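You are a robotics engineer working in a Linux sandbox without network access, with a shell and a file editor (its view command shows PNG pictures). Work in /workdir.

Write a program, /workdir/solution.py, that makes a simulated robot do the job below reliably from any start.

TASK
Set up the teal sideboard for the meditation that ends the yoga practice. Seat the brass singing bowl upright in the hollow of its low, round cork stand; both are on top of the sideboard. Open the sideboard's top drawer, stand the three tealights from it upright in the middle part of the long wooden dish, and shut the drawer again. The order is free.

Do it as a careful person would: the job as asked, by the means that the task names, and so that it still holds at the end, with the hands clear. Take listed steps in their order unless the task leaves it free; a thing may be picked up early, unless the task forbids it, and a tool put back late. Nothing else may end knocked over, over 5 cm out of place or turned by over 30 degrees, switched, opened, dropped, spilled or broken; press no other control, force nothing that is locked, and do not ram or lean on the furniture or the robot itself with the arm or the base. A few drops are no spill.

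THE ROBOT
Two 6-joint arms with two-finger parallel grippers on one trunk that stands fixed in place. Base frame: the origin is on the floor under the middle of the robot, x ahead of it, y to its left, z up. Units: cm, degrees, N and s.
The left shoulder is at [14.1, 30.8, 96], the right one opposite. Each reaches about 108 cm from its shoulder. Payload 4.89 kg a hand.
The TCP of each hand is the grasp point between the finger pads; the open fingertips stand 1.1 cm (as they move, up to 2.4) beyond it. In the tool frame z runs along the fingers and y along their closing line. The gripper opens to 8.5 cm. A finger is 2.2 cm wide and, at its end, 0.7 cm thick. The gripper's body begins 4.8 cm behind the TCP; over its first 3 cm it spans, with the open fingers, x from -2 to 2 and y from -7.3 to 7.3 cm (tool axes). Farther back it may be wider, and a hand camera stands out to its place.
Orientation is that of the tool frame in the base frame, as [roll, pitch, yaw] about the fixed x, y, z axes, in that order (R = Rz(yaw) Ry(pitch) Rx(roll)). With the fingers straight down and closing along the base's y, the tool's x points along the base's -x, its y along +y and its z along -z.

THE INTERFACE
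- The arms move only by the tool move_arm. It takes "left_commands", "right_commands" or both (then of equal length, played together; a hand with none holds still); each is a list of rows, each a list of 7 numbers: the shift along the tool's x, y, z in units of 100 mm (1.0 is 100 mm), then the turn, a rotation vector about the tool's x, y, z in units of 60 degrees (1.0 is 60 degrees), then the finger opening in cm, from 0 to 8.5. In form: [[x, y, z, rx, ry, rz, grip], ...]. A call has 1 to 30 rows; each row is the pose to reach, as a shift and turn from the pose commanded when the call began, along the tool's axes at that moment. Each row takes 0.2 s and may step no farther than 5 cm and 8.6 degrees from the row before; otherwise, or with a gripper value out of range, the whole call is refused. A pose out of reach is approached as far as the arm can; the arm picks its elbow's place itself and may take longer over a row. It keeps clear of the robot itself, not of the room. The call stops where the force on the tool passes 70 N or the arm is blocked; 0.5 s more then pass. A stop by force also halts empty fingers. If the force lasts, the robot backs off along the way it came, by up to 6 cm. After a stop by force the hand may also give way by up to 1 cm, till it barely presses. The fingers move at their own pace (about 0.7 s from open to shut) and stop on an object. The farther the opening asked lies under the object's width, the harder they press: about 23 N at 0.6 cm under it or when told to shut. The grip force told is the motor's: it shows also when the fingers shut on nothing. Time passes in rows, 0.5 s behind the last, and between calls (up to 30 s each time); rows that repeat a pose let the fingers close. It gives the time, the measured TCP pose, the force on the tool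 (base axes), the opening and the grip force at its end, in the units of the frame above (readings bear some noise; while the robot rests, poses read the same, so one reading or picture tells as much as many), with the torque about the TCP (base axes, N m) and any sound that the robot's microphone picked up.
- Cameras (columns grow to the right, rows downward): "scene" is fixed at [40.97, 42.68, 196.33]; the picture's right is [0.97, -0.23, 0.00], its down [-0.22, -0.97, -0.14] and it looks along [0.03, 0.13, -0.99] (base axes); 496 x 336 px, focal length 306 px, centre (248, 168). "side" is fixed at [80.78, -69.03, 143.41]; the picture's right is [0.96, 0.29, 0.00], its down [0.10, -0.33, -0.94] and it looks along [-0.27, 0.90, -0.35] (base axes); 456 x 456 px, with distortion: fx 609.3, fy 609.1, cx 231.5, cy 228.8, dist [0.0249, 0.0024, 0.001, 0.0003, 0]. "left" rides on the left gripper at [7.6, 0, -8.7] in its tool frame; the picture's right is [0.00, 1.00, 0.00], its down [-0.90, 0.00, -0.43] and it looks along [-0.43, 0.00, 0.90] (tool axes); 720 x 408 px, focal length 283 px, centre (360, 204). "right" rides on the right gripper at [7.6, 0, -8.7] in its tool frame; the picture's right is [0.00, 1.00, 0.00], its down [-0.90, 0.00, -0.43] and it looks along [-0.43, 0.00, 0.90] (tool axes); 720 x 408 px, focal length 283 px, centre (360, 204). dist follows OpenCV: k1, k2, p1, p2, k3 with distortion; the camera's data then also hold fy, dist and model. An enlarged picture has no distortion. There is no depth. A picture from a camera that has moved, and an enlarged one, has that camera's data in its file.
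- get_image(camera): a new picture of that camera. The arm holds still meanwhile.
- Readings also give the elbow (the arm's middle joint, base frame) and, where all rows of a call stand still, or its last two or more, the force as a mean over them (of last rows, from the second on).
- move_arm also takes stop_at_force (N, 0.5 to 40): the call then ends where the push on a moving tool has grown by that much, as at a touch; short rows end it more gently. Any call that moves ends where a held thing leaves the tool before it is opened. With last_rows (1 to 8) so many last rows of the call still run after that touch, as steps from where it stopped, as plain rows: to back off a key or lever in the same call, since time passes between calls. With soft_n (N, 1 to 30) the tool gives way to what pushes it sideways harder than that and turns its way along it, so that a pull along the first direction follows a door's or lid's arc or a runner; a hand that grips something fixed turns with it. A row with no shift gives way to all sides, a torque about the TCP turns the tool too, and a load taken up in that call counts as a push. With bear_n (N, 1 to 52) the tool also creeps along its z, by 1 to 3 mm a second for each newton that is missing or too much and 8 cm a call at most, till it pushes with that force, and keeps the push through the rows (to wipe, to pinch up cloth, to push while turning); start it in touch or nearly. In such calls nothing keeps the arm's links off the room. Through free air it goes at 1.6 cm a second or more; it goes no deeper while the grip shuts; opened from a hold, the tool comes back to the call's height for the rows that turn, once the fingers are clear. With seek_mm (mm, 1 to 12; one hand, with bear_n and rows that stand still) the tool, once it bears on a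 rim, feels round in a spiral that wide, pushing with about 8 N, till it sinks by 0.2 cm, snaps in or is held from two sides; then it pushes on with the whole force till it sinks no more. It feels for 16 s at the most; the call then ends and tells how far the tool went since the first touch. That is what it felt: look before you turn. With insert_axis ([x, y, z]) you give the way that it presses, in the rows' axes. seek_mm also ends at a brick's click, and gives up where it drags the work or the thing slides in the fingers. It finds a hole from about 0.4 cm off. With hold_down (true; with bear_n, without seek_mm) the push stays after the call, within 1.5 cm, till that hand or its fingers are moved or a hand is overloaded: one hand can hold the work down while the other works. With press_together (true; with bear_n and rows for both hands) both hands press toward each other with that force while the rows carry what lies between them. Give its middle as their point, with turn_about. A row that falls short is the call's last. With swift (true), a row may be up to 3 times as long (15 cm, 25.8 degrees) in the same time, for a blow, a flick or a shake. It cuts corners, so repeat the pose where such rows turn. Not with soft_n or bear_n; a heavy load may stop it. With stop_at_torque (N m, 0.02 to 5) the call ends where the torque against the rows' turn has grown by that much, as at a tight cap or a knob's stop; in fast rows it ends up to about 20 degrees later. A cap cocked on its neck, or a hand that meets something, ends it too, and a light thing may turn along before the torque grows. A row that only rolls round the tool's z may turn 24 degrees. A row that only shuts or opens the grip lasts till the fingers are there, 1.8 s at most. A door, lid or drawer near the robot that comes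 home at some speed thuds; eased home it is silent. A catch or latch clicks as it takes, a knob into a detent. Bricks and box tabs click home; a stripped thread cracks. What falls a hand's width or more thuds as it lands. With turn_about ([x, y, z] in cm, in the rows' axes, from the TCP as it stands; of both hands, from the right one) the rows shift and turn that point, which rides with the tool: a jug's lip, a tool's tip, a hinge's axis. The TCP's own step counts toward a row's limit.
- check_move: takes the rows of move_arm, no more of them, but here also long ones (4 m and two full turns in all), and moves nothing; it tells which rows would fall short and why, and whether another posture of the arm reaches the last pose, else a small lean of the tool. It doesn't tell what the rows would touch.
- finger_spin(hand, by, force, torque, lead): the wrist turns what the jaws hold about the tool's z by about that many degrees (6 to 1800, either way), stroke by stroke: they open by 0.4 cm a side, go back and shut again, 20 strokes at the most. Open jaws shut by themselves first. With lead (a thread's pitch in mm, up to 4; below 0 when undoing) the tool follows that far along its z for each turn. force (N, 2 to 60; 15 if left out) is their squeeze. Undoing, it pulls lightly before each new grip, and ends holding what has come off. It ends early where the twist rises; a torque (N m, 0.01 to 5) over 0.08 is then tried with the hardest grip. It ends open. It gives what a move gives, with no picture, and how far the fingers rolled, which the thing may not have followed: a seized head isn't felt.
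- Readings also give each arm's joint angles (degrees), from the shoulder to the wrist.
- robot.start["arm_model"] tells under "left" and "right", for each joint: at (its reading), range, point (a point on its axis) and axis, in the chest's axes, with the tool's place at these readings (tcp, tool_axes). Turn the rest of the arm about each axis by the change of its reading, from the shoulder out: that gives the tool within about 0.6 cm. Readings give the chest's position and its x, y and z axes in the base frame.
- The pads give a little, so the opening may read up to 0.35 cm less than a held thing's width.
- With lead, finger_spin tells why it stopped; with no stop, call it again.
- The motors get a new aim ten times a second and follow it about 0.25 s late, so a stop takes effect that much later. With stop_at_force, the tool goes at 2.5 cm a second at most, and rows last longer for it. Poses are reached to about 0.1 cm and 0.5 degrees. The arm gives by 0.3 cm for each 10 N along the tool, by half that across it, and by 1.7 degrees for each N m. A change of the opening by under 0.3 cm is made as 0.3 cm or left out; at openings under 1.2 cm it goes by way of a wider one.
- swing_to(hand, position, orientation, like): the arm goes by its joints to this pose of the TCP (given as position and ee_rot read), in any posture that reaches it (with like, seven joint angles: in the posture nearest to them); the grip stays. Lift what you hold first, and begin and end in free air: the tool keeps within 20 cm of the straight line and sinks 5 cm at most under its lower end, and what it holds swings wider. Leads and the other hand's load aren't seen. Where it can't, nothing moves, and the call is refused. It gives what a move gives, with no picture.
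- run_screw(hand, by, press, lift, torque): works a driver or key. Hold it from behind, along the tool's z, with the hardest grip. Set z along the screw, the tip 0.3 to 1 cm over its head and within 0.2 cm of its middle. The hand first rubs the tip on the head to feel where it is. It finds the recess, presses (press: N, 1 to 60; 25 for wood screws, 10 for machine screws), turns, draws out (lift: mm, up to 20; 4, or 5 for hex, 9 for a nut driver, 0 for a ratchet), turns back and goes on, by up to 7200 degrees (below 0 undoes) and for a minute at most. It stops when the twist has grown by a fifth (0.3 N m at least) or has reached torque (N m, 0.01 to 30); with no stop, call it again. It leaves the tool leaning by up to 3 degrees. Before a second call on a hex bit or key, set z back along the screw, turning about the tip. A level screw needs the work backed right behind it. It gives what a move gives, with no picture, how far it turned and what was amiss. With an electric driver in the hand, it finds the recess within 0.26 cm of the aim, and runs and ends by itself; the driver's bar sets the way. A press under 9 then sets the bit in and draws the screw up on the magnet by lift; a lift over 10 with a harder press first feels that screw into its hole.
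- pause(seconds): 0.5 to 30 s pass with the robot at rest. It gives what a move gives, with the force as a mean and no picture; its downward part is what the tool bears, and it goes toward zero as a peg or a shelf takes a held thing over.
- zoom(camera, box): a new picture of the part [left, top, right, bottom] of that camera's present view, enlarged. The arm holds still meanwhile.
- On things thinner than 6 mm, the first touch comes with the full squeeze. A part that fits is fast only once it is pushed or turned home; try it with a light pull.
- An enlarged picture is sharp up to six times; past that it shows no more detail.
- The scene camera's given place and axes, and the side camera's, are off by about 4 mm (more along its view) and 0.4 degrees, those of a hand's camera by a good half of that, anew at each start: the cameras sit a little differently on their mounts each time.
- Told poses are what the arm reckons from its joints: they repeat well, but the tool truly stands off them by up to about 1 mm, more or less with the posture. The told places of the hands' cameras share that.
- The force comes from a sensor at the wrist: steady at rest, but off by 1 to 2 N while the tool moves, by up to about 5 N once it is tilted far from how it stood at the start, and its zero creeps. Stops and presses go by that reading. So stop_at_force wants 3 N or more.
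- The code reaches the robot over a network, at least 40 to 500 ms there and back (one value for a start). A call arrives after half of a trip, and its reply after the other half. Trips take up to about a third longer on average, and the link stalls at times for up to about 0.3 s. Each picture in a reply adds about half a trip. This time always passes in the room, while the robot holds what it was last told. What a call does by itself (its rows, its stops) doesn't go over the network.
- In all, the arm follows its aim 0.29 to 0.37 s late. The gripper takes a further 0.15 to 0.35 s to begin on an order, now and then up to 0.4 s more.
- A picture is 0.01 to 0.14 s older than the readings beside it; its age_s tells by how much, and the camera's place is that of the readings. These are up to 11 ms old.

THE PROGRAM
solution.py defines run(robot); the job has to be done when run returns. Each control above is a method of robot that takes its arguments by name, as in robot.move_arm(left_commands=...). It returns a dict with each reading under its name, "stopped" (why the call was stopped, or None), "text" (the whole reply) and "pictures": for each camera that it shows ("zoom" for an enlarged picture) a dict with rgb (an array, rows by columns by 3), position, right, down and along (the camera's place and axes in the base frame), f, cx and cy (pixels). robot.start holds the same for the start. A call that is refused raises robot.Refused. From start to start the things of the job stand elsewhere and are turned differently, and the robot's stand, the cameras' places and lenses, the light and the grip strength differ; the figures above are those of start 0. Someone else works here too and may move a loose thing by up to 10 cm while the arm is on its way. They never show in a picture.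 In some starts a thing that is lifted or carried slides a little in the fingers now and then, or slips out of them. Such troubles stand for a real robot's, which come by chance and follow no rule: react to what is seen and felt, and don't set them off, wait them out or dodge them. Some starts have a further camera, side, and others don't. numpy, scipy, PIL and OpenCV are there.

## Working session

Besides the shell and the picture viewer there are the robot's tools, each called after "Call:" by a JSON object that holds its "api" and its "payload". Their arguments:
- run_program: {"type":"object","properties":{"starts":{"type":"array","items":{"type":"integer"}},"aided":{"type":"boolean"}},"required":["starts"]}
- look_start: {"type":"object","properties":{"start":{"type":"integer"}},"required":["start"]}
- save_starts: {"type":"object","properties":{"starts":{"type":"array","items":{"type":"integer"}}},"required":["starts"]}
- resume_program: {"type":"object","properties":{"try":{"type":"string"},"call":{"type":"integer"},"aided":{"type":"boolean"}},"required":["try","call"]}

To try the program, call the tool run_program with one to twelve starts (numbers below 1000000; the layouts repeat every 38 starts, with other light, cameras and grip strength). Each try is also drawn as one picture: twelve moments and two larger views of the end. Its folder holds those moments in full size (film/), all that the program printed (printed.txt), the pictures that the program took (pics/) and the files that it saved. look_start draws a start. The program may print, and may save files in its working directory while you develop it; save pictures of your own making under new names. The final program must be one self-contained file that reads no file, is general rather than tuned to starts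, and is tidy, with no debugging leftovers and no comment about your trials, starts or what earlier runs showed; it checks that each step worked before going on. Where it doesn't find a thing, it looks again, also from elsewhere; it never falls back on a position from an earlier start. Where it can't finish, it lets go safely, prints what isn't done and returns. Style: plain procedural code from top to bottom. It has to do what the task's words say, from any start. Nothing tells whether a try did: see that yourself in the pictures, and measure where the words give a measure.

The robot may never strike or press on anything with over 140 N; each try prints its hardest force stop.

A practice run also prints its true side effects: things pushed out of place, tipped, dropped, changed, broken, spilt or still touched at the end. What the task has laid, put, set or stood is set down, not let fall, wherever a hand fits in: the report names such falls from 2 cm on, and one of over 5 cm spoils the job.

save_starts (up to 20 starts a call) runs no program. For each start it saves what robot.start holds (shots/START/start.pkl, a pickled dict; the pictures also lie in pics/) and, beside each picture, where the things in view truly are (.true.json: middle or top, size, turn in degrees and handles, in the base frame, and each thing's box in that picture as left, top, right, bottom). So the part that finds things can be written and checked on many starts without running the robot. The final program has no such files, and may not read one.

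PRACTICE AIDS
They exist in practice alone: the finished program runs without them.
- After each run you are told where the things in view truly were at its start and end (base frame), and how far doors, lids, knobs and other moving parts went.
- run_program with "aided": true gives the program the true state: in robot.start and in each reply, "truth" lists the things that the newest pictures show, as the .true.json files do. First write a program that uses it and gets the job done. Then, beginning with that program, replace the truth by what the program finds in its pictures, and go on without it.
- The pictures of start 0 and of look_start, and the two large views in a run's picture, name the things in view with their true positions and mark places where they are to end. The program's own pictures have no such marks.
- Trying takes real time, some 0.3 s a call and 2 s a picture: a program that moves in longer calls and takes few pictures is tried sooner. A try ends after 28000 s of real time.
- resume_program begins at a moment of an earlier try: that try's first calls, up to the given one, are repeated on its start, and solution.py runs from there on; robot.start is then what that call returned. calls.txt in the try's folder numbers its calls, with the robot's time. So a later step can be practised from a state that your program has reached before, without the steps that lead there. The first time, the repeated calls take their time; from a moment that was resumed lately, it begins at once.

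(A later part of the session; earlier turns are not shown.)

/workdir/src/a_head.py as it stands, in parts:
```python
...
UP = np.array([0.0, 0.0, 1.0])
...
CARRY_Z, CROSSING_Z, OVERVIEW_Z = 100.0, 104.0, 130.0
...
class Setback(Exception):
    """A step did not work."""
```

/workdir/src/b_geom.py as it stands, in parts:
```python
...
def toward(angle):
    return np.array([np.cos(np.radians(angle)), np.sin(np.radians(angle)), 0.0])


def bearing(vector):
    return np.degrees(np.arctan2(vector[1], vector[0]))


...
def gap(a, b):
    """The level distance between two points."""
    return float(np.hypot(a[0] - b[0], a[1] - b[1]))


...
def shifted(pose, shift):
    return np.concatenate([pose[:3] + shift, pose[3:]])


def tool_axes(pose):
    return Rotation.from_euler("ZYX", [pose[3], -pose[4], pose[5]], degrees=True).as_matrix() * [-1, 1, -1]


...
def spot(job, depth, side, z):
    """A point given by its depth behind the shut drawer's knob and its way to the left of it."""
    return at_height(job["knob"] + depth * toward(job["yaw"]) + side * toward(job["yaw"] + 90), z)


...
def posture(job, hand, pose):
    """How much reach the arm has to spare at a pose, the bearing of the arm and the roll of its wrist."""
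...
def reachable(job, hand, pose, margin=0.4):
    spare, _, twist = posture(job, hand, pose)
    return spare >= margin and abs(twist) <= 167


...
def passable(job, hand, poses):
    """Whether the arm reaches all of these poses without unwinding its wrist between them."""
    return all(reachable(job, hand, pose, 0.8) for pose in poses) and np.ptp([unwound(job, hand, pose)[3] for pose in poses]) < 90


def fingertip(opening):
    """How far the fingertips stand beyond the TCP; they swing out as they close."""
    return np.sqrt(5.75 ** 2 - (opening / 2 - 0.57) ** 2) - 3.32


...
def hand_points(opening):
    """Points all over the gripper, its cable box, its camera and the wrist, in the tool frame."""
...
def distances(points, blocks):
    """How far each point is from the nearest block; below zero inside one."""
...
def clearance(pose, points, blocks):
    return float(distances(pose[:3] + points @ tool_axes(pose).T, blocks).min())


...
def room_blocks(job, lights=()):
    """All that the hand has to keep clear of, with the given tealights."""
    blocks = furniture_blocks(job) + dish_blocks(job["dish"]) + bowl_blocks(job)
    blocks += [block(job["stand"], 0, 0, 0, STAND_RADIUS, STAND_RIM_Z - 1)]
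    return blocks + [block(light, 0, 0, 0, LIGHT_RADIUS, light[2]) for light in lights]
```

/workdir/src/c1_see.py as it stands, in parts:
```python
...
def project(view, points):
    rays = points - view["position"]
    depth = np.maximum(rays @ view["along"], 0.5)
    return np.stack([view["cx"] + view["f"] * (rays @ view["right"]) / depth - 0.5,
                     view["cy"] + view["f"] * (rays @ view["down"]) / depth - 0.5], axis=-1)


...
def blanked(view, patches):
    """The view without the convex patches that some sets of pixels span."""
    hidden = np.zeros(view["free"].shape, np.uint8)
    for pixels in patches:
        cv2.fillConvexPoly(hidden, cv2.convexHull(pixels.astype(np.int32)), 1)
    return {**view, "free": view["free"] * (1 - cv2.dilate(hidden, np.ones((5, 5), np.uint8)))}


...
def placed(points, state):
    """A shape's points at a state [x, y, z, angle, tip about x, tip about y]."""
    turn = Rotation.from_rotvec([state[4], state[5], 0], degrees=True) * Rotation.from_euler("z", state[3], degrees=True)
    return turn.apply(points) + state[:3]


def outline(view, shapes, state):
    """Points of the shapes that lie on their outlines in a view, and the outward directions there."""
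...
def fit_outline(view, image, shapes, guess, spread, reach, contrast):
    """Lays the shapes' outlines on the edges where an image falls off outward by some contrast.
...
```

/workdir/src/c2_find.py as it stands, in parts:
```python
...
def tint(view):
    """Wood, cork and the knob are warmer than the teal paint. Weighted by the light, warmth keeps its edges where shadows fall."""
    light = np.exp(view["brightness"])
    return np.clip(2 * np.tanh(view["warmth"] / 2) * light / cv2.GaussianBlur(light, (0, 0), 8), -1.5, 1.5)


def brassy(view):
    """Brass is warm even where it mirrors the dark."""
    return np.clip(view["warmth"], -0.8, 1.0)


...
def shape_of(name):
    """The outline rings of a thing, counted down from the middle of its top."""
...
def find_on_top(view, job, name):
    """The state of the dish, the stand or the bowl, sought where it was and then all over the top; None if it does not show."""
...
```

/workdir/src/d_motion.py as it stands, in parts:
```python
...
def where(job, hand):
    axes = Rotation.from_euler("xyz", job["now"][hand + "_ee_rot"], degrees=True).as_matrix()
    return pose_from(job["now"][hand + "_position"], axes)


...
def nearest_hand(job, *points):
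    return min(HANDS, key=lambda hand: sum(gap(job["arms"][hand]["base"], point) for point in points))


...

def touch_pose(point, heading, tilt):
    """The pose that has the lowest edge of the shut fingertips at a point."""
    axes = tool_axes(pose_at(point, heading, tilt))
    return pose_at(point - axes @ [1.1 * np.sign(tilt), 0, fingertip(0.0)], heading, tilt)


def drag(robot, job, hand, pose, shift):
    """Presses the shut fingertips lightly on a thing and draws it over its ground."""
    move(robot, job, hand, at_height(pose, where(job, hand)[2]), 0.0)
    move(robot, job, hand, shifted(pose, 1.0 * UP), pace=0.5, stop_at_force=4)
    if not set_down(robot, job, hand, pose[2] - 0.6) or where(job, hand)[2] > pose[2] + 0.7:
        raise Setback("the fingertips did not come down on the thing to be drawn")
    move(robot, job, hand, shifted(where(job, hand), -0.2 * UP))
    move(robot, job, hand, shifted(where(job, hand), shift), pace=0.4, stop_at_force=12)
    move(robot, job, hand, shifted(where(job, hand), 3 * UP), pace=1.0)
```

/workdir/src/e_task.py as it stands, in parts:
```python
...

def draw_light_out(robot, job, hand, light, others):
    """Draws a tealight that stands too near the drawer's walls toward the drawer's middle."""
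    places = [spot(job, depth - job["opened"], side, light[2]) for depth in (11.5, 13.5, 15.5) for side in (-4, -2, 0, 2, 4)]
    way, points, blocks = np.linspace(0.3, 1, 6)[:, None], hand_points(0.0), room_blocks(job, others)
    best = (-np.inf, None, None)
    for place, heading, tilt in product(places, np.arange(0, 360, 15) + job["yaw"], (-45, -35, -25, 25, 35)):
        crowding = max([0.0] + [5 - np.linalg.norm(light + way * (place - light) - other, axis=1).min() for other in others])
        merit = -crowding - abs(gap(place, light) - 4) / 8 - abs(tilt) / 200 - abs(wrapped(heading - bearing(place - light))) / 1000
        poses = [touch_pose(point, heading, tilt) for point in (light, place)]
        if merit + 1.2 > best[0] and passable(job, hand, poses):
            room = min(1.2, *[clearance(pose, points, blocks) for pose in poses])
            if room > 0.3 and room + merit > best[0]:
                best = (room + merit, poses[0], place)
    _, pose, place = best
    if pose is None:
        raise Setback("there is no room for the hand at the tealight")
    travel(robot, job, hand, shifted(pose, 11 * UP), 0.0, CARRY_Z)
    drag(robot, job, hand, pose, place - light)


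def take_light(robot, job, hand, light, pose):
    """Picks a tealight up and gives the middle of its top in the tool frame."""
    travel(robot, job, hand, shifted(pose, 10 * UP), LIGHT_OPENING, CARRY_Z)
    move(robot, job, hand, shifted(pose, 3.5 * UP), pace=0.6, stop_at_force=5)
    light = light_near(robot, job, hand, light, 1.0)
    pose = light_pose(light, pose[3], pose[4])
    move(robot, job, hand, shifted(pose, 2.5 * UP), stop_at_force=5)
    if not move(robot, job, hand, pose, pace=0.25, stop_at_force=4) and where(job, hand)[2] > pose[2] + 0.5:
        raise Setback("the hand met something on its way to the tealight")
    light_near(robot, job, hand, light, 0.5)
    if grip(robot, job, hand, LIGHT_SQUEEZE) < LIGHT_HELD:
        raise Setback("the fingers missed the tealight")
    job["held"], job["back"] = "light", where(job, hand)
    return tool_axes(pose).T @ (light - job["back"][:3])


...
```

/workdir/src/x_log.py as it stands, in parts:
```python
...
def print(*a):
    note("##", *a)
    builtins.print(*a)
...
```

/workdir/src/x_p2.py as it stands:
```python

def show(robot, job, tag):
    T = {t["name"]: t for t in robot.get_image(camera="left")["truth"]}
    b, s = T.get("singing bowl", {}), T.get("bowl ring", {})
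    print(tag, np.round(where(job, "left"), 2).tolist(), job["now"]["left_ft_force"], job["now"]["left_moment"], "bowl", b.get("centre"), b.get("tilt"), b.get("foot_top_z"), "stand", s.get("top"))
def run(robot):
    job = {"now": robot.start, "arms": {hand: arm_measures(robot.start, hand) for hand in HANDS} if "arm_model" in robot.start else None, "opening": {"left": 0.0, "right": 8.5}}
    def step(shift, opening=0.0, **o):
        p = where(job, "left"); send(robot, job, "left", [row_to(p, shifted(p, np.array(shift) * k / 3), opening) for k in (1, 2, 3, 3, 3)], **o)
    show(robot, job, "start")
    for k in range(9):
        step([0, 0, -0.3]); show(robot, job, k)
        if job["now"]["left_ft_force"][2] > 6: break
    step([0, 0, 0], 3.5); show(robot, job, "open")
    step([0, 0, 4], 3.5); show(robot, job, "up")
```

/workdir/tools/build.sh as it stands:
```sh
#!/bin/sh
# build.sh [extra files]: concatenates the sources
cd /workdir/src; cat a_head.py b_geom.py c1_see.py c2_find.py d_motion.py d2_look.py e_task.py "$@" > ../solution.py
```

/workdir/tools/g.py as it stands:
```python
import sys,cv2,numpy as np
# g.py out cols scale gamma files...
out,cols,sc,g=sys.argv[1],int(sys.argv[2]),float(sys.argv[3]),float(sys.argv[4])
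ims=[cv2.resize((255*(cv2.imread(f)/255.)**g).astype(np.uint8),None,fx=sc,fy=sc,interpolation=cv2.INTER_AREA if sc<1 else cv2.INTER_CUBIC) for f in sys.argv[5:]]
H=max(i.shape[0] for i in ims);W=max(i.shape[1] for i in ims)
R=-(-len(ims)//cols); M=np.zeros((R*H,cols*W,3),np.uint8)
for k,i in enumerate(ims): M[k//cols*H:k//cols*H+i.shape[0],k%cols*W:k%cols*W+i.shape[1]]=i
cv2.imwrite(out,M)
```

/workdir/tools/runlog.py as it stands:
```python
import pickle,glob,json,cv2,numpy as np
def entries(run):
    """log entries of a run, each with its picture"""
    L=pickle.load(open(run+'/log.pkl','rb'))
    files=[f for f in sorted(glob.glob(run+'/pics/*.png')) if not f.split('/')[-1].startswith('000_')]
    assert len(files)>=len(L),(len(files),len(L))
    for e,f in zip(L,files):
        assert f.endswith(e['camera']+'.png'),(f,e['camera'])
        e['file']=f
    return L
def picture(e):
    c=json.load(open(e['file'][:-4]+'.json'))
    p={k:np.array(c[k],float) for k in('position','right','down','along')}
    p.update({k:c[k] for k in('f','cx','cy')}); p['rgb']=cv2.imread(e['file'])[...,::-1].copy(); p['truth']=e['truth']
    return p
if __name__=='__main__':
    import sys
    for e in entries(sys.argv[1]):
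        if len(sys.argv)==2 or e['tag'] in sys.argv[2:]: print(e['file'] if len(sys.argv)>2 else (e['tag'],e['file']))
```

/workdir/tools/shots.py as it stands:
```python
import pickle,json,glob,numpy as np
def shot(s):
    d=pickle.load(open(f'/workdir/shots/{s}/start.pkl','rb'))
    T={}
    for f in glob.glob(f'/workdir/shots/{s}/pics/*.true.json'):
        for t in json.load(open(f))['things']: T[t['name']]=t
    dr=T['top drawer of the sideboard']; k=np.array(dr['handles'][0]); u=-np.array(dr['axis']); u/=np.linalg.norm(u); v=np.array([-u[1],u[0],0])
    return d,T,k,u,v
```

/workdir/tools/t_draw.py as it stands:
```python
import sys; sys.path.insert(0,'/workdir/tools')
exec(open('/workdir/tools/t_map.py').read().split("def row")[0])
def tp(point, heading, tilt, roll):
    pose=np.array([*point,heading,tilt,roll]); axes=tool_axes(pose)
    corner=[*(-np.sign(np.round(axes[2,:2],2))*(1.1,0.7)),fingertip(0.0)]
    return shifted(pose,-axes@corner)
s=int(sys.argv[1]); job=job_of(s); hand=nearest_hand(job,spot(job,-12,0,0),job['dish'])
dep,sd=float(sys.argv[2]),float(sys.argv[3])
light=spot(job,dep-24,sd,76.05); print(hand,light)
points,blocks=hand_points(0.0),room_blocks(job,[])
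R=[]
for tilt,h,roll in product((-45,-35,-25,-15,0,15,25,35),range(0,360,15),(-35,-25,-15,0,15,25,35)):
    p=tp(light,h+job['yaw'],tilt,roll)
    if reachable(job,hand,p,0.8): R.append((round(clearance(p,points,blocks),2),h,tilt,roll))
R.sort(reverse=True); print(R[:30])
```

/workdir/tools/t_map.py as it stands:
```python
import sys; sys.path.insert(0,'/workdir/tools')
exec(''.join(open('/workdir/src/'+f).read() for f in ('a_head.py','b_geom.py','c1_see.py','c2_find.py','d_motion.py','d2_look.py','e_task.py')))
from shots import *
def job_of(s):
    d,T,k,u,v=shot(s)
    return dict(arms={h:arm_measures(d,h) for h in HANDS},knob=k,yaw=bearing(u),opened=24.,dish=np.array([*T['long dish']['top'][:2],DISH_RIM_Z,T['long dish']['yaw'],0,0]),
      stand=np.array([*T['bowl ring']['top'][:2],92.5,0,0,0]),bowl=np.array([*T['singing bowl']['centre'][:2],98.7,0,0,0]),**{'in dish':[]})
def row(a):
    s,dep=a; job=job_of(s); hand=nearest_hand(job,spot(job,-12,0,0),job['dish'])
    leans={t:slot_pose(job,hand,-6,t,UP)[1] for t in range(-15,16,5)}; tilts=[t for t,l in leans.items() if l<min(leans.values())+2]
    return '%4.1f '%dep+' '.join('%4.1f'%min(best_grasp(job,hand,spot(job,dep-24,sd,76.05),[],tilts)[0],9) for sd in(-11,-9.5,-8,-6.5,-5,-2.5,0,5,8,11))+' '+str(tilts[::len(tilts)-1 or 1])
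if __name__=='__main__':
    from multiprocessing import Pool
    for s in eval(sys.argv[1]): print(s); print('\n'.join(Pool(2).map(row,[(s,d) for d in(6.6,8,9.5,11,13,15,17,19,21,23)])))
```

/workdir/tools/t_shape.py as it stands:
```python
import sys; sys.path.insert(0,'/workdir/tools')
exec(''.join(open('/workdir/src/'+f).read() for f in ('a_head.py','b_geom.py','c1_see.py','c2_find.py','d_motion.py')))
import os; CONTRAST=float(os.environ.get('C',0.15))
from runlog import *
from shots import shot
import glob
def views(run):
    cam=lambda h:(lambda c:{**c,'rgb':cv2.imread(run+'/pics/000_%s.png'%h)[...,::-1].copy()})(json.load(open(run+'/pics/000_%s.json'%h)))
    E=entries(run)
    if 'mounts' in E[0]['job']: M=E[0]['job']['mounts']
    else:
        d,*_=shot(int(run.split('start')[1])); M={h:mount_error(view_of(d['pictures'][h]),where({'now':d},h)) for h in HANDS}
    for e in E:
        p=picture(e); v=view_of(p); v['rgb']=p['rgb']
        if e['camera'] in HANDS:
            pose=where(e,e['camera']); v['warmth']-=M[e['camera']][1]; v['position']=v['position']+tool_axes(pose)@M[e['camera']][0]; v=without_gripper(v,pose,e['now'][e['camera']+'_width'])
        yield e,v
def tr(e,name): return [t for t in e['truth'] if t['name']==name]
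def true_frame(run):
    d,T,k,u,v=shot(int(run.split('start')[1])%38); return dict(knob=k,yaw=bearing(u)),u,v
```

View /tmp/a.png

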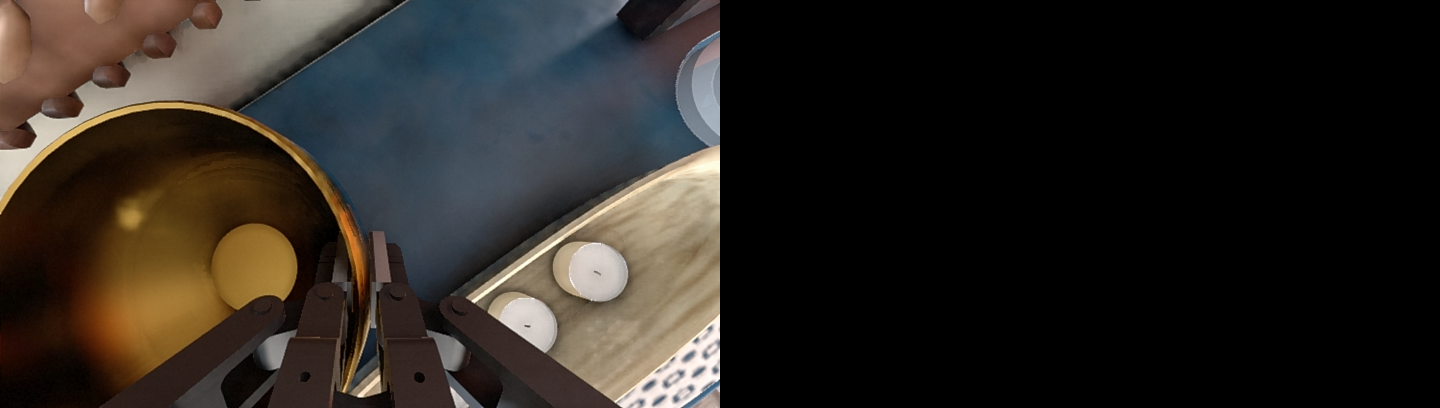

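```bash
cd /workdir; sed -i "s/if not f.split('\/')\[-1\].startswith('000_')\]/if not f.split('\/')[-1].startswith('000_') and ('scene' not in f or any(e['camera']=='scene' for e in L))]/" tools/runlog.py
cat > tools/t_held.py <<'E'
import sys; sys.path.insert(0,'/workdir/tools')
exec(open('/workdir/tools/t_shape.py').read().split('\nif __name__')[0].split('def true_frame')[0])
k=0
for run in sys.argv[1:]:
    last=None
    for e,v in views(run):
        h=e['camera']; pose=where(e,h)
        if e['tag'].startswith('take_bowl'): to_rim=e['job']['bowl'][:3]-pose[:3]
        if e['job'].get('held')=='bowl' and tr(e,'singing bowl'):
            t=tr(e,'singing bowl')[0]
            for spread in ([0.3,0.3,0.1,0,.5,.5],[0.7,0.7,0.4,0,3,3],[1,1,0.6,0,5,5]):
                s,shown,share=fit_outline(v,brassy(v),[shape_of('bowl')],[*(pose[:3]+to_rim),0,0,0],spread,20,0.12)
                c=placed(np.array([[0,0,-4.0]]),s)[0]
                print(run,np.round(s,2),round(shown,2),round(share,2),'centre err',np.round(c-t['centre'],2),'tilt',np.hypot(*s[4:]).round(1),t['tilt'],t['yaw'])
            im=v['rgb'][...,::-1].copy()
            for p in project(v,placed(outline(v,[shape_of('bowl')],s)[0],s)): cv2.circle(im,tuple(int(round(a)) for a in p),1,(0,255,0),-1)
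            cv2.imwrite('/tmp/h%d.png'%k,im); k+=1
E
python3 tools/t_held.py runs/021_start7 runs/021_start0;  python3 tools/g.py /tmp/a.png 2 1 0.8 /tmp/h0.png /tmp/h1.png
```

```text
runs/021_start7 [ 83.45  24.05 101.86   0.    -0.26   0.47] 0.35 0.77 centre err [-0.09  0.14  0.16] tilt 0.5 4 -85.0
runs/021_start7 [ 83.62  24.11 101.19   0.    -2.59  -2.5 ] 0.44 0.98 centre err [ 0.3   0.03 -0.5 ] tilt 3.6 4 -85.0
runs/021_start7 [ 83.61  24.1  101.06   0.    -2.79  -3.73] 0.44 0.98 centre err [ 0.37  0.   -0.63] tilt 4.7 4 -85.0
runs/021_start0 [ 50.64  81.54 101.77   0.    -0.49  -0.12] 0.35 0.8 centre err [-0.05 -0.19  0.07] tilt 0.5 3 -40.0
runs/021_start0 [ 50.63  81.84 101.34   0.    -0.39  -2.35] 0.41 0.95 centre err [ 0.09  0.11 -0.35] tilt 2.4 3 -40.0
runs/021_start0 [ 5.063e+01  8.183e+01  1.013e+02  0.000e+00 -4.000e-02 -2.600e+00] 0.43 0.91 centre err [ 0.11  0.13 -0.4 ] tilt 2.6 3 -40.0
```

View /tmp/a.png

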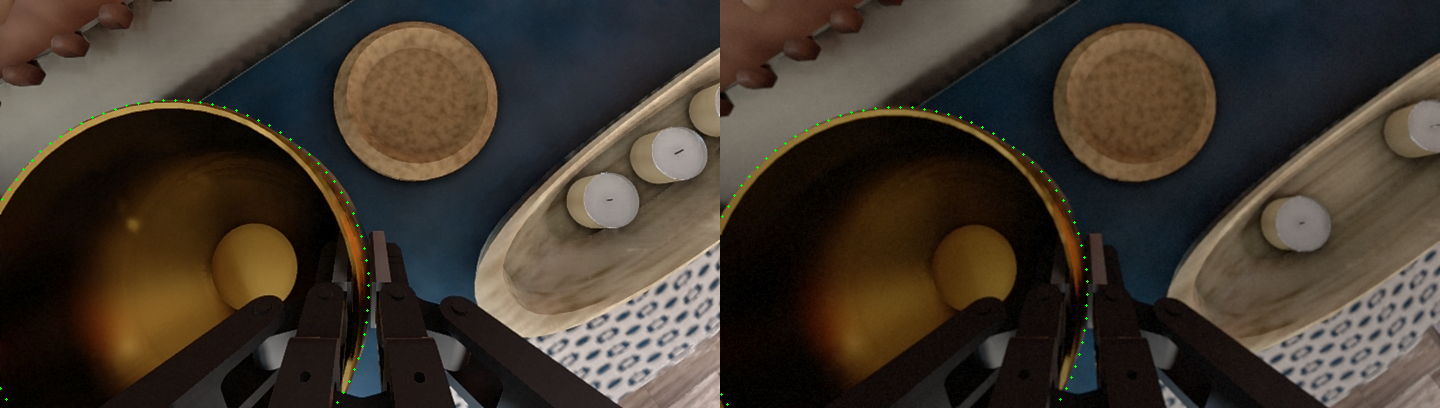

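```bash
cd /workdir; python3 - <<'E'
s=open('src/x_p2.py').read()
s=s.replace('''    show(robot, job, "start")
''','''    show(robot, job, "start")
    step([0.65, 0.0, 0]); show(robot, job, "centred"); step([0,0,-0.9])
''').replace("[0, 0, -0.3]","[0, 0, -0.31]").replace("> 6","> 1")
open('src/x_p2.py','w').write(s)
E
tools/build.sh x_p2.py
```

```text
(no output)
```

Call:
{"api": "resume_program", "payload": {"try": "021_start7", "call": 129, "aided": true}}

```text
start 7: the program ran to its end; ended at 335 s after 18 calls; force stops 0; side effects: none; picture: runs/023_start7/film.png
truly, at the start (base frame, cm): singing bowl middle [79.0, 26.0, 94.7], turned -90.0 degrees; bowl ring top [87.5, 7.9, 91.3], turned 34.0 degrees; top drawer of the sideboard middle [73.1, -15.0, 78.3], slid to 0.0 (shut 0.0, open 24.0); long dish top [73.2, -4.5, 91.3], turned -90.0 degrees; lace runner middle [64.8, -17.3, 90.5], its own corners [[60.4, 36.9, 90.6], [59.9, -71.0, 90.6], [68.4, -71.5, 90.6], [68.8, 36.5, 90.6]], 100% lying open; round white shell middle [72.0, -39.8, 99.9], turned -165.0 degrees
truly, at the end (base frame, cm): singing bowl middle [87.0, 8.0, 95.7], turned -84.0 degrees; bowl ring top [87.0, 8.0, 91.3], turned 34.0 degrees; top drawer of the sideboard middle [73.1, -15.0, 78.3], slid to 0.0 (shut 0.0, open 24.0); tealight middle [73.2, 1.4, 92.1], turned 35.0 degrees; long dish top [73.2, -4.5, 91.3], turned -90.0 degrees; tealight middle [73.0, -4.5, 92.1], turned -53.0 degrees; tealight middle [73.2, -10.5, 92.1], turned 117.0 degrees; cork bowl stand middle [87.0, 8.0, 91.5], turned 34.0 degrees; long wooden dish middle [73.2, -4.5, 93.0], turned -90.0 degrees; lace runner middle [64.8, -17.3, 90.5], its own corners [[60.4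, 36.9, 90.6], [59.9, -71.0, 90.6], [68.4, -71.5, 90.6], [68.8, 36.5, 90.6]], 100% lying open; candle glass middle [76.2, -29.2, 98.0], turned -90.0 degrees; pale blue candle middle [76.2, -29.2, 96.6], turned -90.0 degrees; white conch shell middle [72.7, -60.3, 96.8], turned -145.0 degrees; second drawer of the sideboard middle [73.1, -15.0, 64.6], slid to 0.0 (shut 0.0, open 24.0); round white shell middle [72.0, -39.8, 99.9], turned -165.0 degrees; small wooden plinth middle [72.5, -39.2, 93.6], turned -100.0 degrees
truly, parts that move: top drawer of the sideboard slides from 0 (shut) to 240 (open) mm: 0 at the start, 0 to 0 on the way, 0 at the end; second drawer of the sideboard slides from 0 (shut) to 240 (open) mm: 0 at the start, 0 to 0 on the way, 0 at the end
start [82.59, 1.87, 100.5, 145.2, -29.9, 0.0] [-1.0, 2.6, -7.0] [-0.68, 0.02, -0.13] bowl [86.3, 8.0, 97.5] 4 [92.6, 102.3] stand [86.9, 7.9, 91.3]
centred [83.28, 1.84, 100.53, 145.2, -29.9, 0.0] [-1.5, 2.2, -6.9] [-0.63, -0.03, -0.11] bowl [87.0, 8.0, 97.5] 4 [92.6, 102.4] stand [86.9, 7.9, 91.3]
0 [83.28, 1.85, 99.37, 145.2, -29.9, 0.0] [-0.4, 3.0, -6.2] [-0.69, 0.15, -0.19] bowl [87.0, 8.0, 96.3] 4 [91.5, 101.2] stand [86.9, 7.9, 91.3]
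1 [83.29, 1.86, 99.05, 145.2, -29.9, 0.0] [-1.0, 2.3, -6.3] [-0.62, 0.04, -0.13] bowl [87.0, 8.0, 96.0] 4 [91.2, 100.9] stand [86.9, 7.9, 91.3]
2 [83.23, 1.81, 98.8, 145.1, -29.9, -0.1] [-0.6, 2.7, -5.4] [-0.64, 0.07, -0.21] bowl [86.9, 8.0, 95.8] 4 [91.0, 100.6] stand [86.9, 7.9, 91.3]
3 [83.17, 1.83, 98.6, 144.7, -29.9, -0.9] [-1.4, 0.0, -1.1] [-0.22, -0.11, -0.16] bowl [86.9, 8.0, 95.7] 3 [91.1, 100.4] stand [86.9, 7.9, 91.3]
4 [83.19, 1.84, 98.45, 144.6, -29.8, -1.3] [-3.2, 0.1, 2.8] [-0.01, -0.24, -0.04] bowl [87.0, 8.0, 95.7] 2 [91.1, 100.2] stand [87.0, 8.0, 91.3]
open [83.2, 1.84, 98.45, 144.1, -29.5, -1.9] [-0.7, 2.8, -0.4] [-0.3, -0.15, -0.17] bowl [87.0, 8.0, 95.7] 2 [91.2, 100.1] stand [87.0, 8.0, 91.3]
up [83.34, 2.01, 102.09, 145.1, -29.9, 0.1] [-0.9, 2.6, -0.8] [-0.3, -0.19, -0.15] bowl [87.0, 8.0, 95.7] 2 [91.2, 100.1] stand [87.0, 8.0, 91.3]
```

```bash
cd /workdir; cat > tools/t_held.py <<'E'
import sys; sys.path.insert(0,'/workdir/tools')
exec(open('/workdir/tools/t_shape.py').read().split('\nif __name')[0].split('def true_frame')[0])
k=0
for run in sys.argv[1:]:
    last=None
    for e,v in views(run):
        h=e['camera']; pose=where(e,h)
        if e['tag'].startswith('take_bowl'): to_rim=e['job']['bowl'][:3]-pose[:3]; yaw0=tr(e,'singing bowl')[0]['yaw']; print('z err at grasp',e['job']['bowl'][2]-98.7)
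        if e['job'].get('held')=='bowl' and tr(e,'singing bowl'):
            t=tr(e,'singing bowl')[0]; z=tool_axes(pose)[:,2]
            print('expected',np.round(z*(t['yaw']-yaw0)/z[2],1)[[2,0,1]])
            for spread in ([0.1,0.1,0.2,5,2,2],[0.15,0.15,0.3,6,4,4],[0.3,0.3,0.5,6,4,4]):
                shape=shape_of('bowl')+to_rim
                s,shown,share=fit_outline(v,brassy(v),[shape],[*pose[:3],0,0,0],spread,25,0.12)
                c=placed(np.array([[0,0,-4.0]])+to_rim,s)[0]
                print(run,np.round(s-[*pose[:3],0,0,0],2),round(shown,2),round(share,2),'centre err',np.round(c-t['centre'],2),'tilt',np.hypot(*s[4:]).round(1),t['tilt'],t['yaw']-yaw0)
            im=v['rgb'][...,::-1].copy()
            for p in project(v,placed(outline(v,[shape],s)[0],s)): cv2.circle(im,tuple(int(round(a)) for a in p),1,(0,255,0),-1)
            cv2.imwrite('/tmp/h%d.png'%k,im); k+=1
E
python3 tools/t_held.py runs/021_start7 runs/021_start0
```

```text
z err at grasp -0.20211307069787665
expected [ 5.  -2.4  1.7]
runs/021_start7 [-0.05 -0.02 -0.03  6.14 -3.52 -0.7 ] 0.36 1.0 centre err [-0.05 -0.04 -0.03] tilt 3.6 4 5.0
runs/021_start7 [-0.14  0.08 -0.23  4.73 -3.65 -1.48] 0.38 0.97 centre err [ 0.06 -0.05 -0.19] tilt 3.9 4 5.0
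runs/021_start7 [-0.14  0.2  -0.55  3.39 -3.25 -2.13] 0.43 0.95 centre err [ 0.23 -0.   -0.41] tilt 3.9 4 5.0
z err at grasp -0.23280438843178786
expected [ 5.  -2.8 -0.5]
runs/021_start0 [-0.   -0.01 -0.02  6.25 -1.54 -1.48] 0.39 0.92 centre err [-0.04 -0.05 -0.05] tilt 2.1 3 5.0
runs/021_start0 [ 0.03 -0.04  0.07  6.71 -1.76 -1.76] 0.37 0.97 centre err [-0.05 -0.1  -0.  ] tilt 2.5 3 5.0
runs/021_start0 [ 0.03 -0.02  0.01  6.6  -1.62 -1.9 ] 0.37 0.97 centre err [-0.03 -0.07 -0.05] tilt 2.5 3 5.0
```

```bash
cd /workdir; cat > tools/t_cres.py <<'E'
import sys; sys.path.insert(0,'/workdir/tools')
exec(open('/workdir/tools/t_shape.py').read().split('\nif __name')[0].split('def true_frame')[0])
k=0
for run in sys.argv[1:]:
    for e,v in list(views(run))[-2:]:
        job=e['job']; b=find_on_top(v,job,'bowl'); t=tr(e,'singing bowl')[0]
        print(e['tag'],'bowl',np.round(b,2),t['centre'],t['tilt'])
        job['bowl']=b
        st=find_on_top(v,job,'stand'); print('  stand',st)
        v2=blanked(v,[project(v,placed(shape_of(o),job[o])) for o in('dish','bowl')])
        s,shown,share=fit_outline(v2,tint(v2),[shape_of('stand')],[*b[:2],92.5,0,0,0],[1,1,0,0,0,0],6,0.12); print('  ',np.round(s,2),shown,share,tr(e,'bowl ring'))
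        im=v['rgb'][...,::-1].copy()
        for sh,s_ in((shape_of('stand'),s),(shape_of('bowl'),b)):
          for p in project(v,placed(outline(v,[sh],s_)[0],s_))[::2]: cv2.circle(im,tuple(int(round(a)) for a in p),0,(0,255,0),-1)
        cv2.imwrite('/tmp/h%d.png'%k,im); k+=1
E
python3 tools/t_cres.py runs/021_start7 runs/021_start0;  python3 tools/g.py /tmp/a.png 2 1 0.7 /tmp/h[0-3].png
```

```text
seat_bowl/attempt bowl [86.56  8.11 99.67  0.   -2.93  1.5 ] [86.4, 7.9, 95.7] 3
  stand None
   [86.56  8.11 92.5   0.    0.    0.  ] 0.0 0.0 [{'name': 'bowl ring', 'top': [86.5, 7.9, 91.3], 'size': [5.9, 5.9], 'yaw': 34.0}]
overview/run bowl [87.14  8.14 99.3   0.   -3.39  1.95] [86.4, 7.9, 95.7] 3
  stand [8.69846551e+01 8.14639025e+00 9.25000000e+01 1.41152047e-03
 0.00000000e+00 0.00000000e+00]
   [87.    8.15 92.5   0.    0.    0.  ] 0.28 1.0 [{'name': 'bowl ring', 'top': [86.5, 7.9, 91.3], 'size': [5.9, 5.9], 'yaw': 34.0}]
seat_bowl/attempt bowl [ 6.437e+01  7.271e+01  9.976e+01  0.000e+00 -2.450e+00 -7.000e-02] [64.4, 72.6, 95.7] 2
  stand None
   [64.37 72.71 92.5   0.    0.    0.  ] 0.0 0.0 [{'name': 'bowl ring', 'top': [64.4, 72.6, 91.3], 'size': [5.9, 5.9], 'yaw': 17.0}]
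overview/run bowl [64.64 72.98 99.15  0.   -2.14 -1.2 ] [64.4, 72.6, 95.7] 2
  stand [54.91692159 68.02862318 92.5        44.92919945  0.          0.        ]
   [64.5  73.19 92.5   0.    0.    0.  ] 0.2 0.9 [{'name': 'bowl ring', 'top': [64.4, 72.6, 91.3], 'size': [5.9, 5.9], 'yaw': 17.0}]
```

View /tmp/a.png

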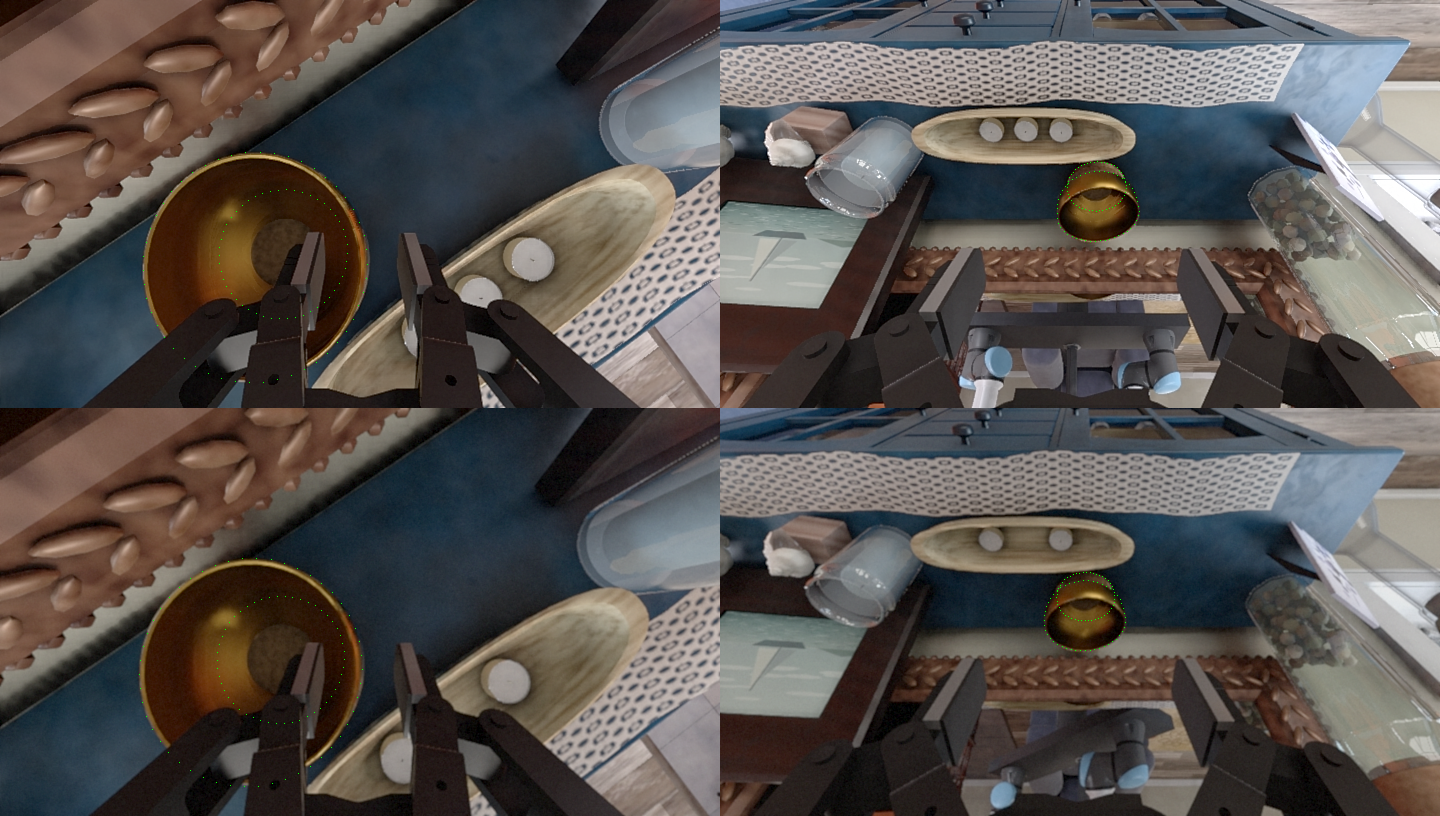

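```bash
cd /workdir; python3 - <<'E'
s=open('tools/t_draw.py').read()
s=s.replace("product((-45,-35,-25,-15,0,15,25,35),range(0,360,15),(-35,-25,-15,0,15,25,35))","product(range(-50,51,5),range(0,360,10),range(-50,51,10))")
open('tools/t_draw.py','w').write(s)
E
python3 tools/t_draw.py 0 7 -10 & python3 tools/t_draw.py 7 6.6 -11; wait; python3 - <<'E'
import sys; sys.path.insert(0,'/workdir/tools')
from shots import *
for s in range(38):
    d,T,k,u,v=shot(s)
print(T.keys())
E
```

```text
left [54.55025253 19.20811691 76.05      ]
[(1.1, 140, -15, 50), (0.8, 140, -10, 50), (0.75, 130, -10, 40), (0.72, 190, 40, 30), (0.72, 10, -40, -30), (0.71, 300, 10, -40), (0.71, 140, -20, 50), (0.69, 180, 40, 50), (0.66, 190, 45, 40), (0.66, 10, -45, -40), (0.6, 190, 35, 30), (0.6, 10, -35, -30), (0.59, 300, 5, -40), (0.58, 180, 35, 50), (0.58, 180, 35, 40), (0.54, 300, 15, -40), (0.54, 120, -10, 40), (0.54, 120, -15, 40), (0.54, 0, -35, -40), (0.53, 300, 0, -40), (0.53, 130, -25, 50), (0.52, 180, 35, 30), (0.52, 0, -35, -30), (0.51, 350, -30, -40), (0.51, 170, 30, 50), (0.51, 170, 30, 40), (0.5, 200, 40, 20), (0.5, 190, 30, 30), (0.5, 20, -40, -20), (0.5, 10, -30, -30)]
right [ 41.8  -26.    76.05]
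[(0.58, 150, 0, 50), (0.44, 140, 0, 40), (0.42, 0, -45, -50), (0.38, 300, 0, -40), (0.31, 150, 0, 40), (0.29, 180, 40, 50), (0.26, 180, 40, 40), (0.26, 20, -50, -30), (0.26, 10, -45, -40), (0.26, 0, -40, -40), (0.21, 130, -25, 50), (0.2, 180, 45, 50), (0.2, 140, -20, 50), (0.18, 180, 35, 50), (0.18, 180, 35, 40), (0.18, 0, -35, -40), (0.17, 30, -50, -20), (0.15, 150, -5, 50), (0.15, 140, 0, 50), (0.13, 10, -50, -40), (0.12, 220, 50, 10), (0.12, 40, -50, -10), (0.11, 350, -30, -40), (0.11, 170, 30, 50), (0.11, 170, 30, 40), (0.11, 130, -20, 50), (0.11, 10, -40, -30), (0.1, 140, -15, 50), (0.08, 180, 30, 40), (0.08, 10, -40, -40)]
dict_keys(['singing bowl', 'bowl ring', 'top drawer of the sideboard', 'long dish'])
```

```bash
cd /workdir; python3 - <<'E'
s=open('src/d_motion.py').read()
old=s[s.index("def touch_pose"):s.index("def drag")]
new='''def touch_pose(point, heading, tilt, roll=0.0):
    """The pose that has the lowest edge of the shut fingertips at a point."""
    pose = np.array([*point, heading, tilt, roll])
    axes = tool_axes(pose)
    return shifted(pose, axes @ [*(np.sign(axes[2, :2].round(2)) * (1.1, 0.7)), -fingertip(0.0)])


'''
s=s.replace(old,new); open('src/d_motion.py','w').write(s)
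s=open('src/e_task.py').read()
old=s[s.index("def draw_light_out"):s.index("def take_light")]
new='''def drawing_stances(job, hand, point, blocks):
    """The best headings, tilts and rolls at which the shut fingertips reach a point in the drawer, with their merits."""
    points, stances = hand_points(0.0), []
    for heading, tilt, roll in product(np.arange(0, 360, 10) + job["yaw"], (-45, -35, -25, -10, 0, 25, 35), (-40, -25, 0, 25, 40)):
        pose = touch_pose(point, heading, tilt, roll)
        if np.hypot(tilt, roll) > 20 and reachable(job, hand, pose, 0.8):
            room = clearance(pose, points, blocks)
            if room > 0:
                stances.append((min(room, 1.2) - abs(tilt) / 200 - abs(roll) / 100, (heading, tilt, roll)))
    return sorted(stances, reverse=True)[:40]


def draw_light_out(robot, job, hand, light, others):
    """Draws a tealight that stands too near the drawer's walls toward the drawer's middle."""
    places = [spot(job, depth - job["opened"], side, light[2]) for depth in (11.5, 13.5, 15.5) for side in (-4, -2, 0, 2, 4)]
    way, points, blocks = np.linspace(0.3, 1, 6)[:, None], hand_points(0.0), room_blocks(job, others)
    point = light + 0.4 * toward(bearing(places[7] - light))
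    best = (-np.inf, None, None)
    for (merit, stance), place in product(drawing_stances(job, hand, point, blocks), places):
        crowding = max([0.0] + [5 - np.linalg.norm(light + way * (place - light) - other, axis=1).min() for other in others])
        merit -= crowding + abs(gap(place, light) - 4) / 8
        poses = [shifted(touch_pose(point, *stance), share * (place - light)) for share in (0, 0.5, 1)]
        if merit > best[0] and passable(job, hand, poses):
            rooms = [clearance(pose, points, blocks) for pose in poses]
            if min(rooms) > min(rooms[0], 1.0) - 0.1:
                best = (merit, poses[0], place)
    _, pose, place = best
    if pose is None:
        raise Setback("there is no room for the hand at the tealight")
    travel(robot, job, hand, shifted(pose, 11 * UP), 0.0, CARRY_Z)
    drag(robot, job, hand, pose, place - light)


'''
s=s.replace(old,new); open('src/e_task.py','w').write(s)
E
cat > tools/t_draw.py <<'E'
import sys,time; sys.path.insert(0,'/workdir/tools')
exec(open('/workdir/tools/t_map.py').read().split("def row")[0])
def travel(*a): pass
def wr(job,hand,pose):
    arm, axes = job["arms"][hand], tool_axes(pose)
    w=pose[:3] - arm["tool"] * axes[:, 2]; _,plane,_=posture(job,hand,pose); across=toward(plane+90)
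    link = np.cross(axes[:, 2], across); link /= np.linalg.norm(link)
    P=np.array([w, w-arm['wrist']*link, w-arm['wrist']*link-arm['offset']*across, w+5*link])
    return distances(P,room_blocks(job)).round(1), P[:,2].round(0)
def one(a):
    global drag
    s,dep,sd=a; job=job_of(s); hand=nearest_hand(job,spot(job,-12,0,0),job['dish']); out=[]
    def drag(robot,job,hand,pose,shift):
        end=shifted(pose,shift)
        out.append((np.round(pose[3:]-[job['yaw'],0,0]),round(clearance(pose,hand_points(0.),room_blocks(job)),2),np.round([shift@toward(job['yaw']),shift@toward(job['yaw']+90)],1),*wr(job,hand,pose),wr(job,hand,end)[0]))
    t=time.time()
    try: draw_light_out(None,job,hand,spot(job,dep-24,sd,76.05),[])
    except Setback as e: out.append([e])
    return ' '.join(map(str,(a,*out[0],round(time.time()-t))))
if __name__=='__main__':
    from multiprocessing import Pool
    print(job_of(0)['arms'])
    print('\n'.join(Pool(2).map(one,[(s,*p) for s in (0,7,2) for p in ((6.6,-11),(7,-10),(6.6,-7),(6.6,0),(10,-11),(19,-11),(7,10),(22,0))])))
E
python3 tools/t_draw.py
```

```text
{'left': {'base': array([ 6.  , 41.99, 96.01]), 'offset': np.float64(-13.40278486745256), 'span': np.float64(81.7001167230858), 'wrist': np.float64(10.002101610749202), 'tool': np.float64(24.206629782281297)}, 'right': {'base': array([  6.  , -42.01,  96.01]), 'offset': np.float64(13.395429235323537), 'span': np.float64(81.70150306585177), 'wrist': np.float64(10.001057070144666), 'tool': np.float64(24.207256685744813)}}
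(0, 6.6, -11) [ 20. -35. -25.] 0.13 [4.9 7. ] [10.7 10.4 10.1  8.1] [97. 96. 96. 97.] [ 7.3 13.7 10.   5.7] 1
(0, 7, -10) [ 10. -25. -25.] 0.5 [4.5 6. ] [12.6 12.2 11.6 10.3] [99. 98. 98. 99.] [ 9.6 14.6 11.3  8. ] 1
(0, 6.6, -7) [ 30. -35.   0.] 0.35 [4.9 3. ] [ 9.4 16.4 11.5  6.7] [ 98. 101. 101.  97.] [ 8.  13.8 11.3  5.4] 1
(0, 6.6, 0) [ 30. -35.   0.] 0.46 [4.9 0. ] [ 9.3 17.2 12.9  6.4] [ 98. 102. 102.  97.] [ 8.  14.1 11.7  5.2] 2
(0, 10, -11) [170.   0.  40.] 1.07 [1.5 7. ] [12.9  7.5 11.1 11. ] [97. 93. 93. 99.] [11.6  9.2 13.1  9.2] 1
(0, 19, -11) [120. -45.   0.] 0.64 [-3.5  7. ] [11.4  2.8  7.7 14.4] [96. 89. 89. 99.] [10.   4.1 13.9 14.1] 1
(0, 7, 10) [350. -25.  25.] 0.5 [ 4.5 -6. ] [12.6 18.8 15.2  8.5] [ 99. 104. 104.  96.] [ 9.6 17.6 13.8  5.8] 1
(0, 22, 0) there is no room for the hand at the tealight 3
(7, 6.6, -11) [ 20. -35. -25.] 0.13 [4.9 7. ] [10.7 16.9 16.7  5.9] [ 97. 102. 102.  94.] [ 7.3 16.4 13.3  3.2] 1
(7, 7, -10) [ 10. -25. -25.] 0.5 [4.5 6. ] [12.6 17.6 18.7  8. ] [ 99. 103. 103.  96.] [ 9.6 18.5 15.3  5.8] 1
(7, 6.6, -7) [ 30. -35.   0.] 0.35 [4.9 3. ] [ 9.4 18.7 16.4  5.2] [ 98. 104. 104.  96.] [ 8.  15.7 14.2  5.3] 1
(7, 6.6, 0) [330. -35.   0.] 0.46 [4.9 0. ] [ 9.3 18.6 17.4  5.6] [ 98. 103. 103.  96.] [ 8.  15.4 14.6  6. ] 2
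(7, 10, -11) [170.   0.  40.] 1.07 [1.5 7. ] [12.9 15.1 16.3  8.2] [ 97. 101. 101.  95.] [11.6 15.8 15.5  7.1] 1
(7, 19, -11) [130. -45.   0.] 0.68 [-3.5  7. ] [10.2  7.8  6.9 13.5] [96. 93. 93. 97.] [ 9.6 10.8  8.4 11.1] 1
(7, 7, 10) [350. -25.  25.] 0.5 [ 4.5 -6. ] [12.6 14.8 15.8  8.6] [ 99. 101. 101.  98.] [ 9.6 16.6 17.3  6.7] 1
(7, 22, 0) there is no room for the hand at the tealight 3
(2, 6.6, -11) [ 20. -35. -25.] 0.13 [4.9 7. ] [10.7 17.1 16.2  5.9] [ 97. 103. 103.  94.] [ 7.3 16.4 13.2  3.2] 2
(2, 7, -10) [ 10. -25. -25.] 0.5 [4.5 6. ] [12.6 17.8 18.2  8. ] [ 99. 104. 104.  96.] [ 9.6 18.5 15.   5.7] 1
(2, 6.6, -7) [ 30. -35.   0.] 0.35 [4.9 3. ] [ 9.4 18.6 16.   5.2] [ 98. 104. 104.  96.] [ 8.  15.7 14.   5.4] 1
(2, 6.6, 0) [330. -35.   0.] 0.46 [4.9 0. ] [ 9.3 18.4 16.5  5.7] [ 98. 103. 103.  96.] [ 8.  15.3 14.   5.9] 2
(2, 10, -11) [170.   0.  40.] 1.07 [1.5 7. ] [12.9 15.3 16.8  8.3] [ 97. 101. 101.  95.] [11.6 16.  15.2  7.1] 1
(2, 19, -11) [130. -45.   0.] 0.68 [-3.5  7. ] [10.2  8.2  7.3 13.3] [96. 93. 93. 97.] [ 9.6 10.9  8.7 10.9] 1
(2, 7, 10) [350. -25.  25.] 0.5 [ 4.5 -6. ] [12.6 14.4 15.9  8.8] [ 99. 100. 100.  98.] [ 9.6 16.2 16.2  6.9] 1
(2, 22, 0) there is no room for the hand at the tealight 3
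```

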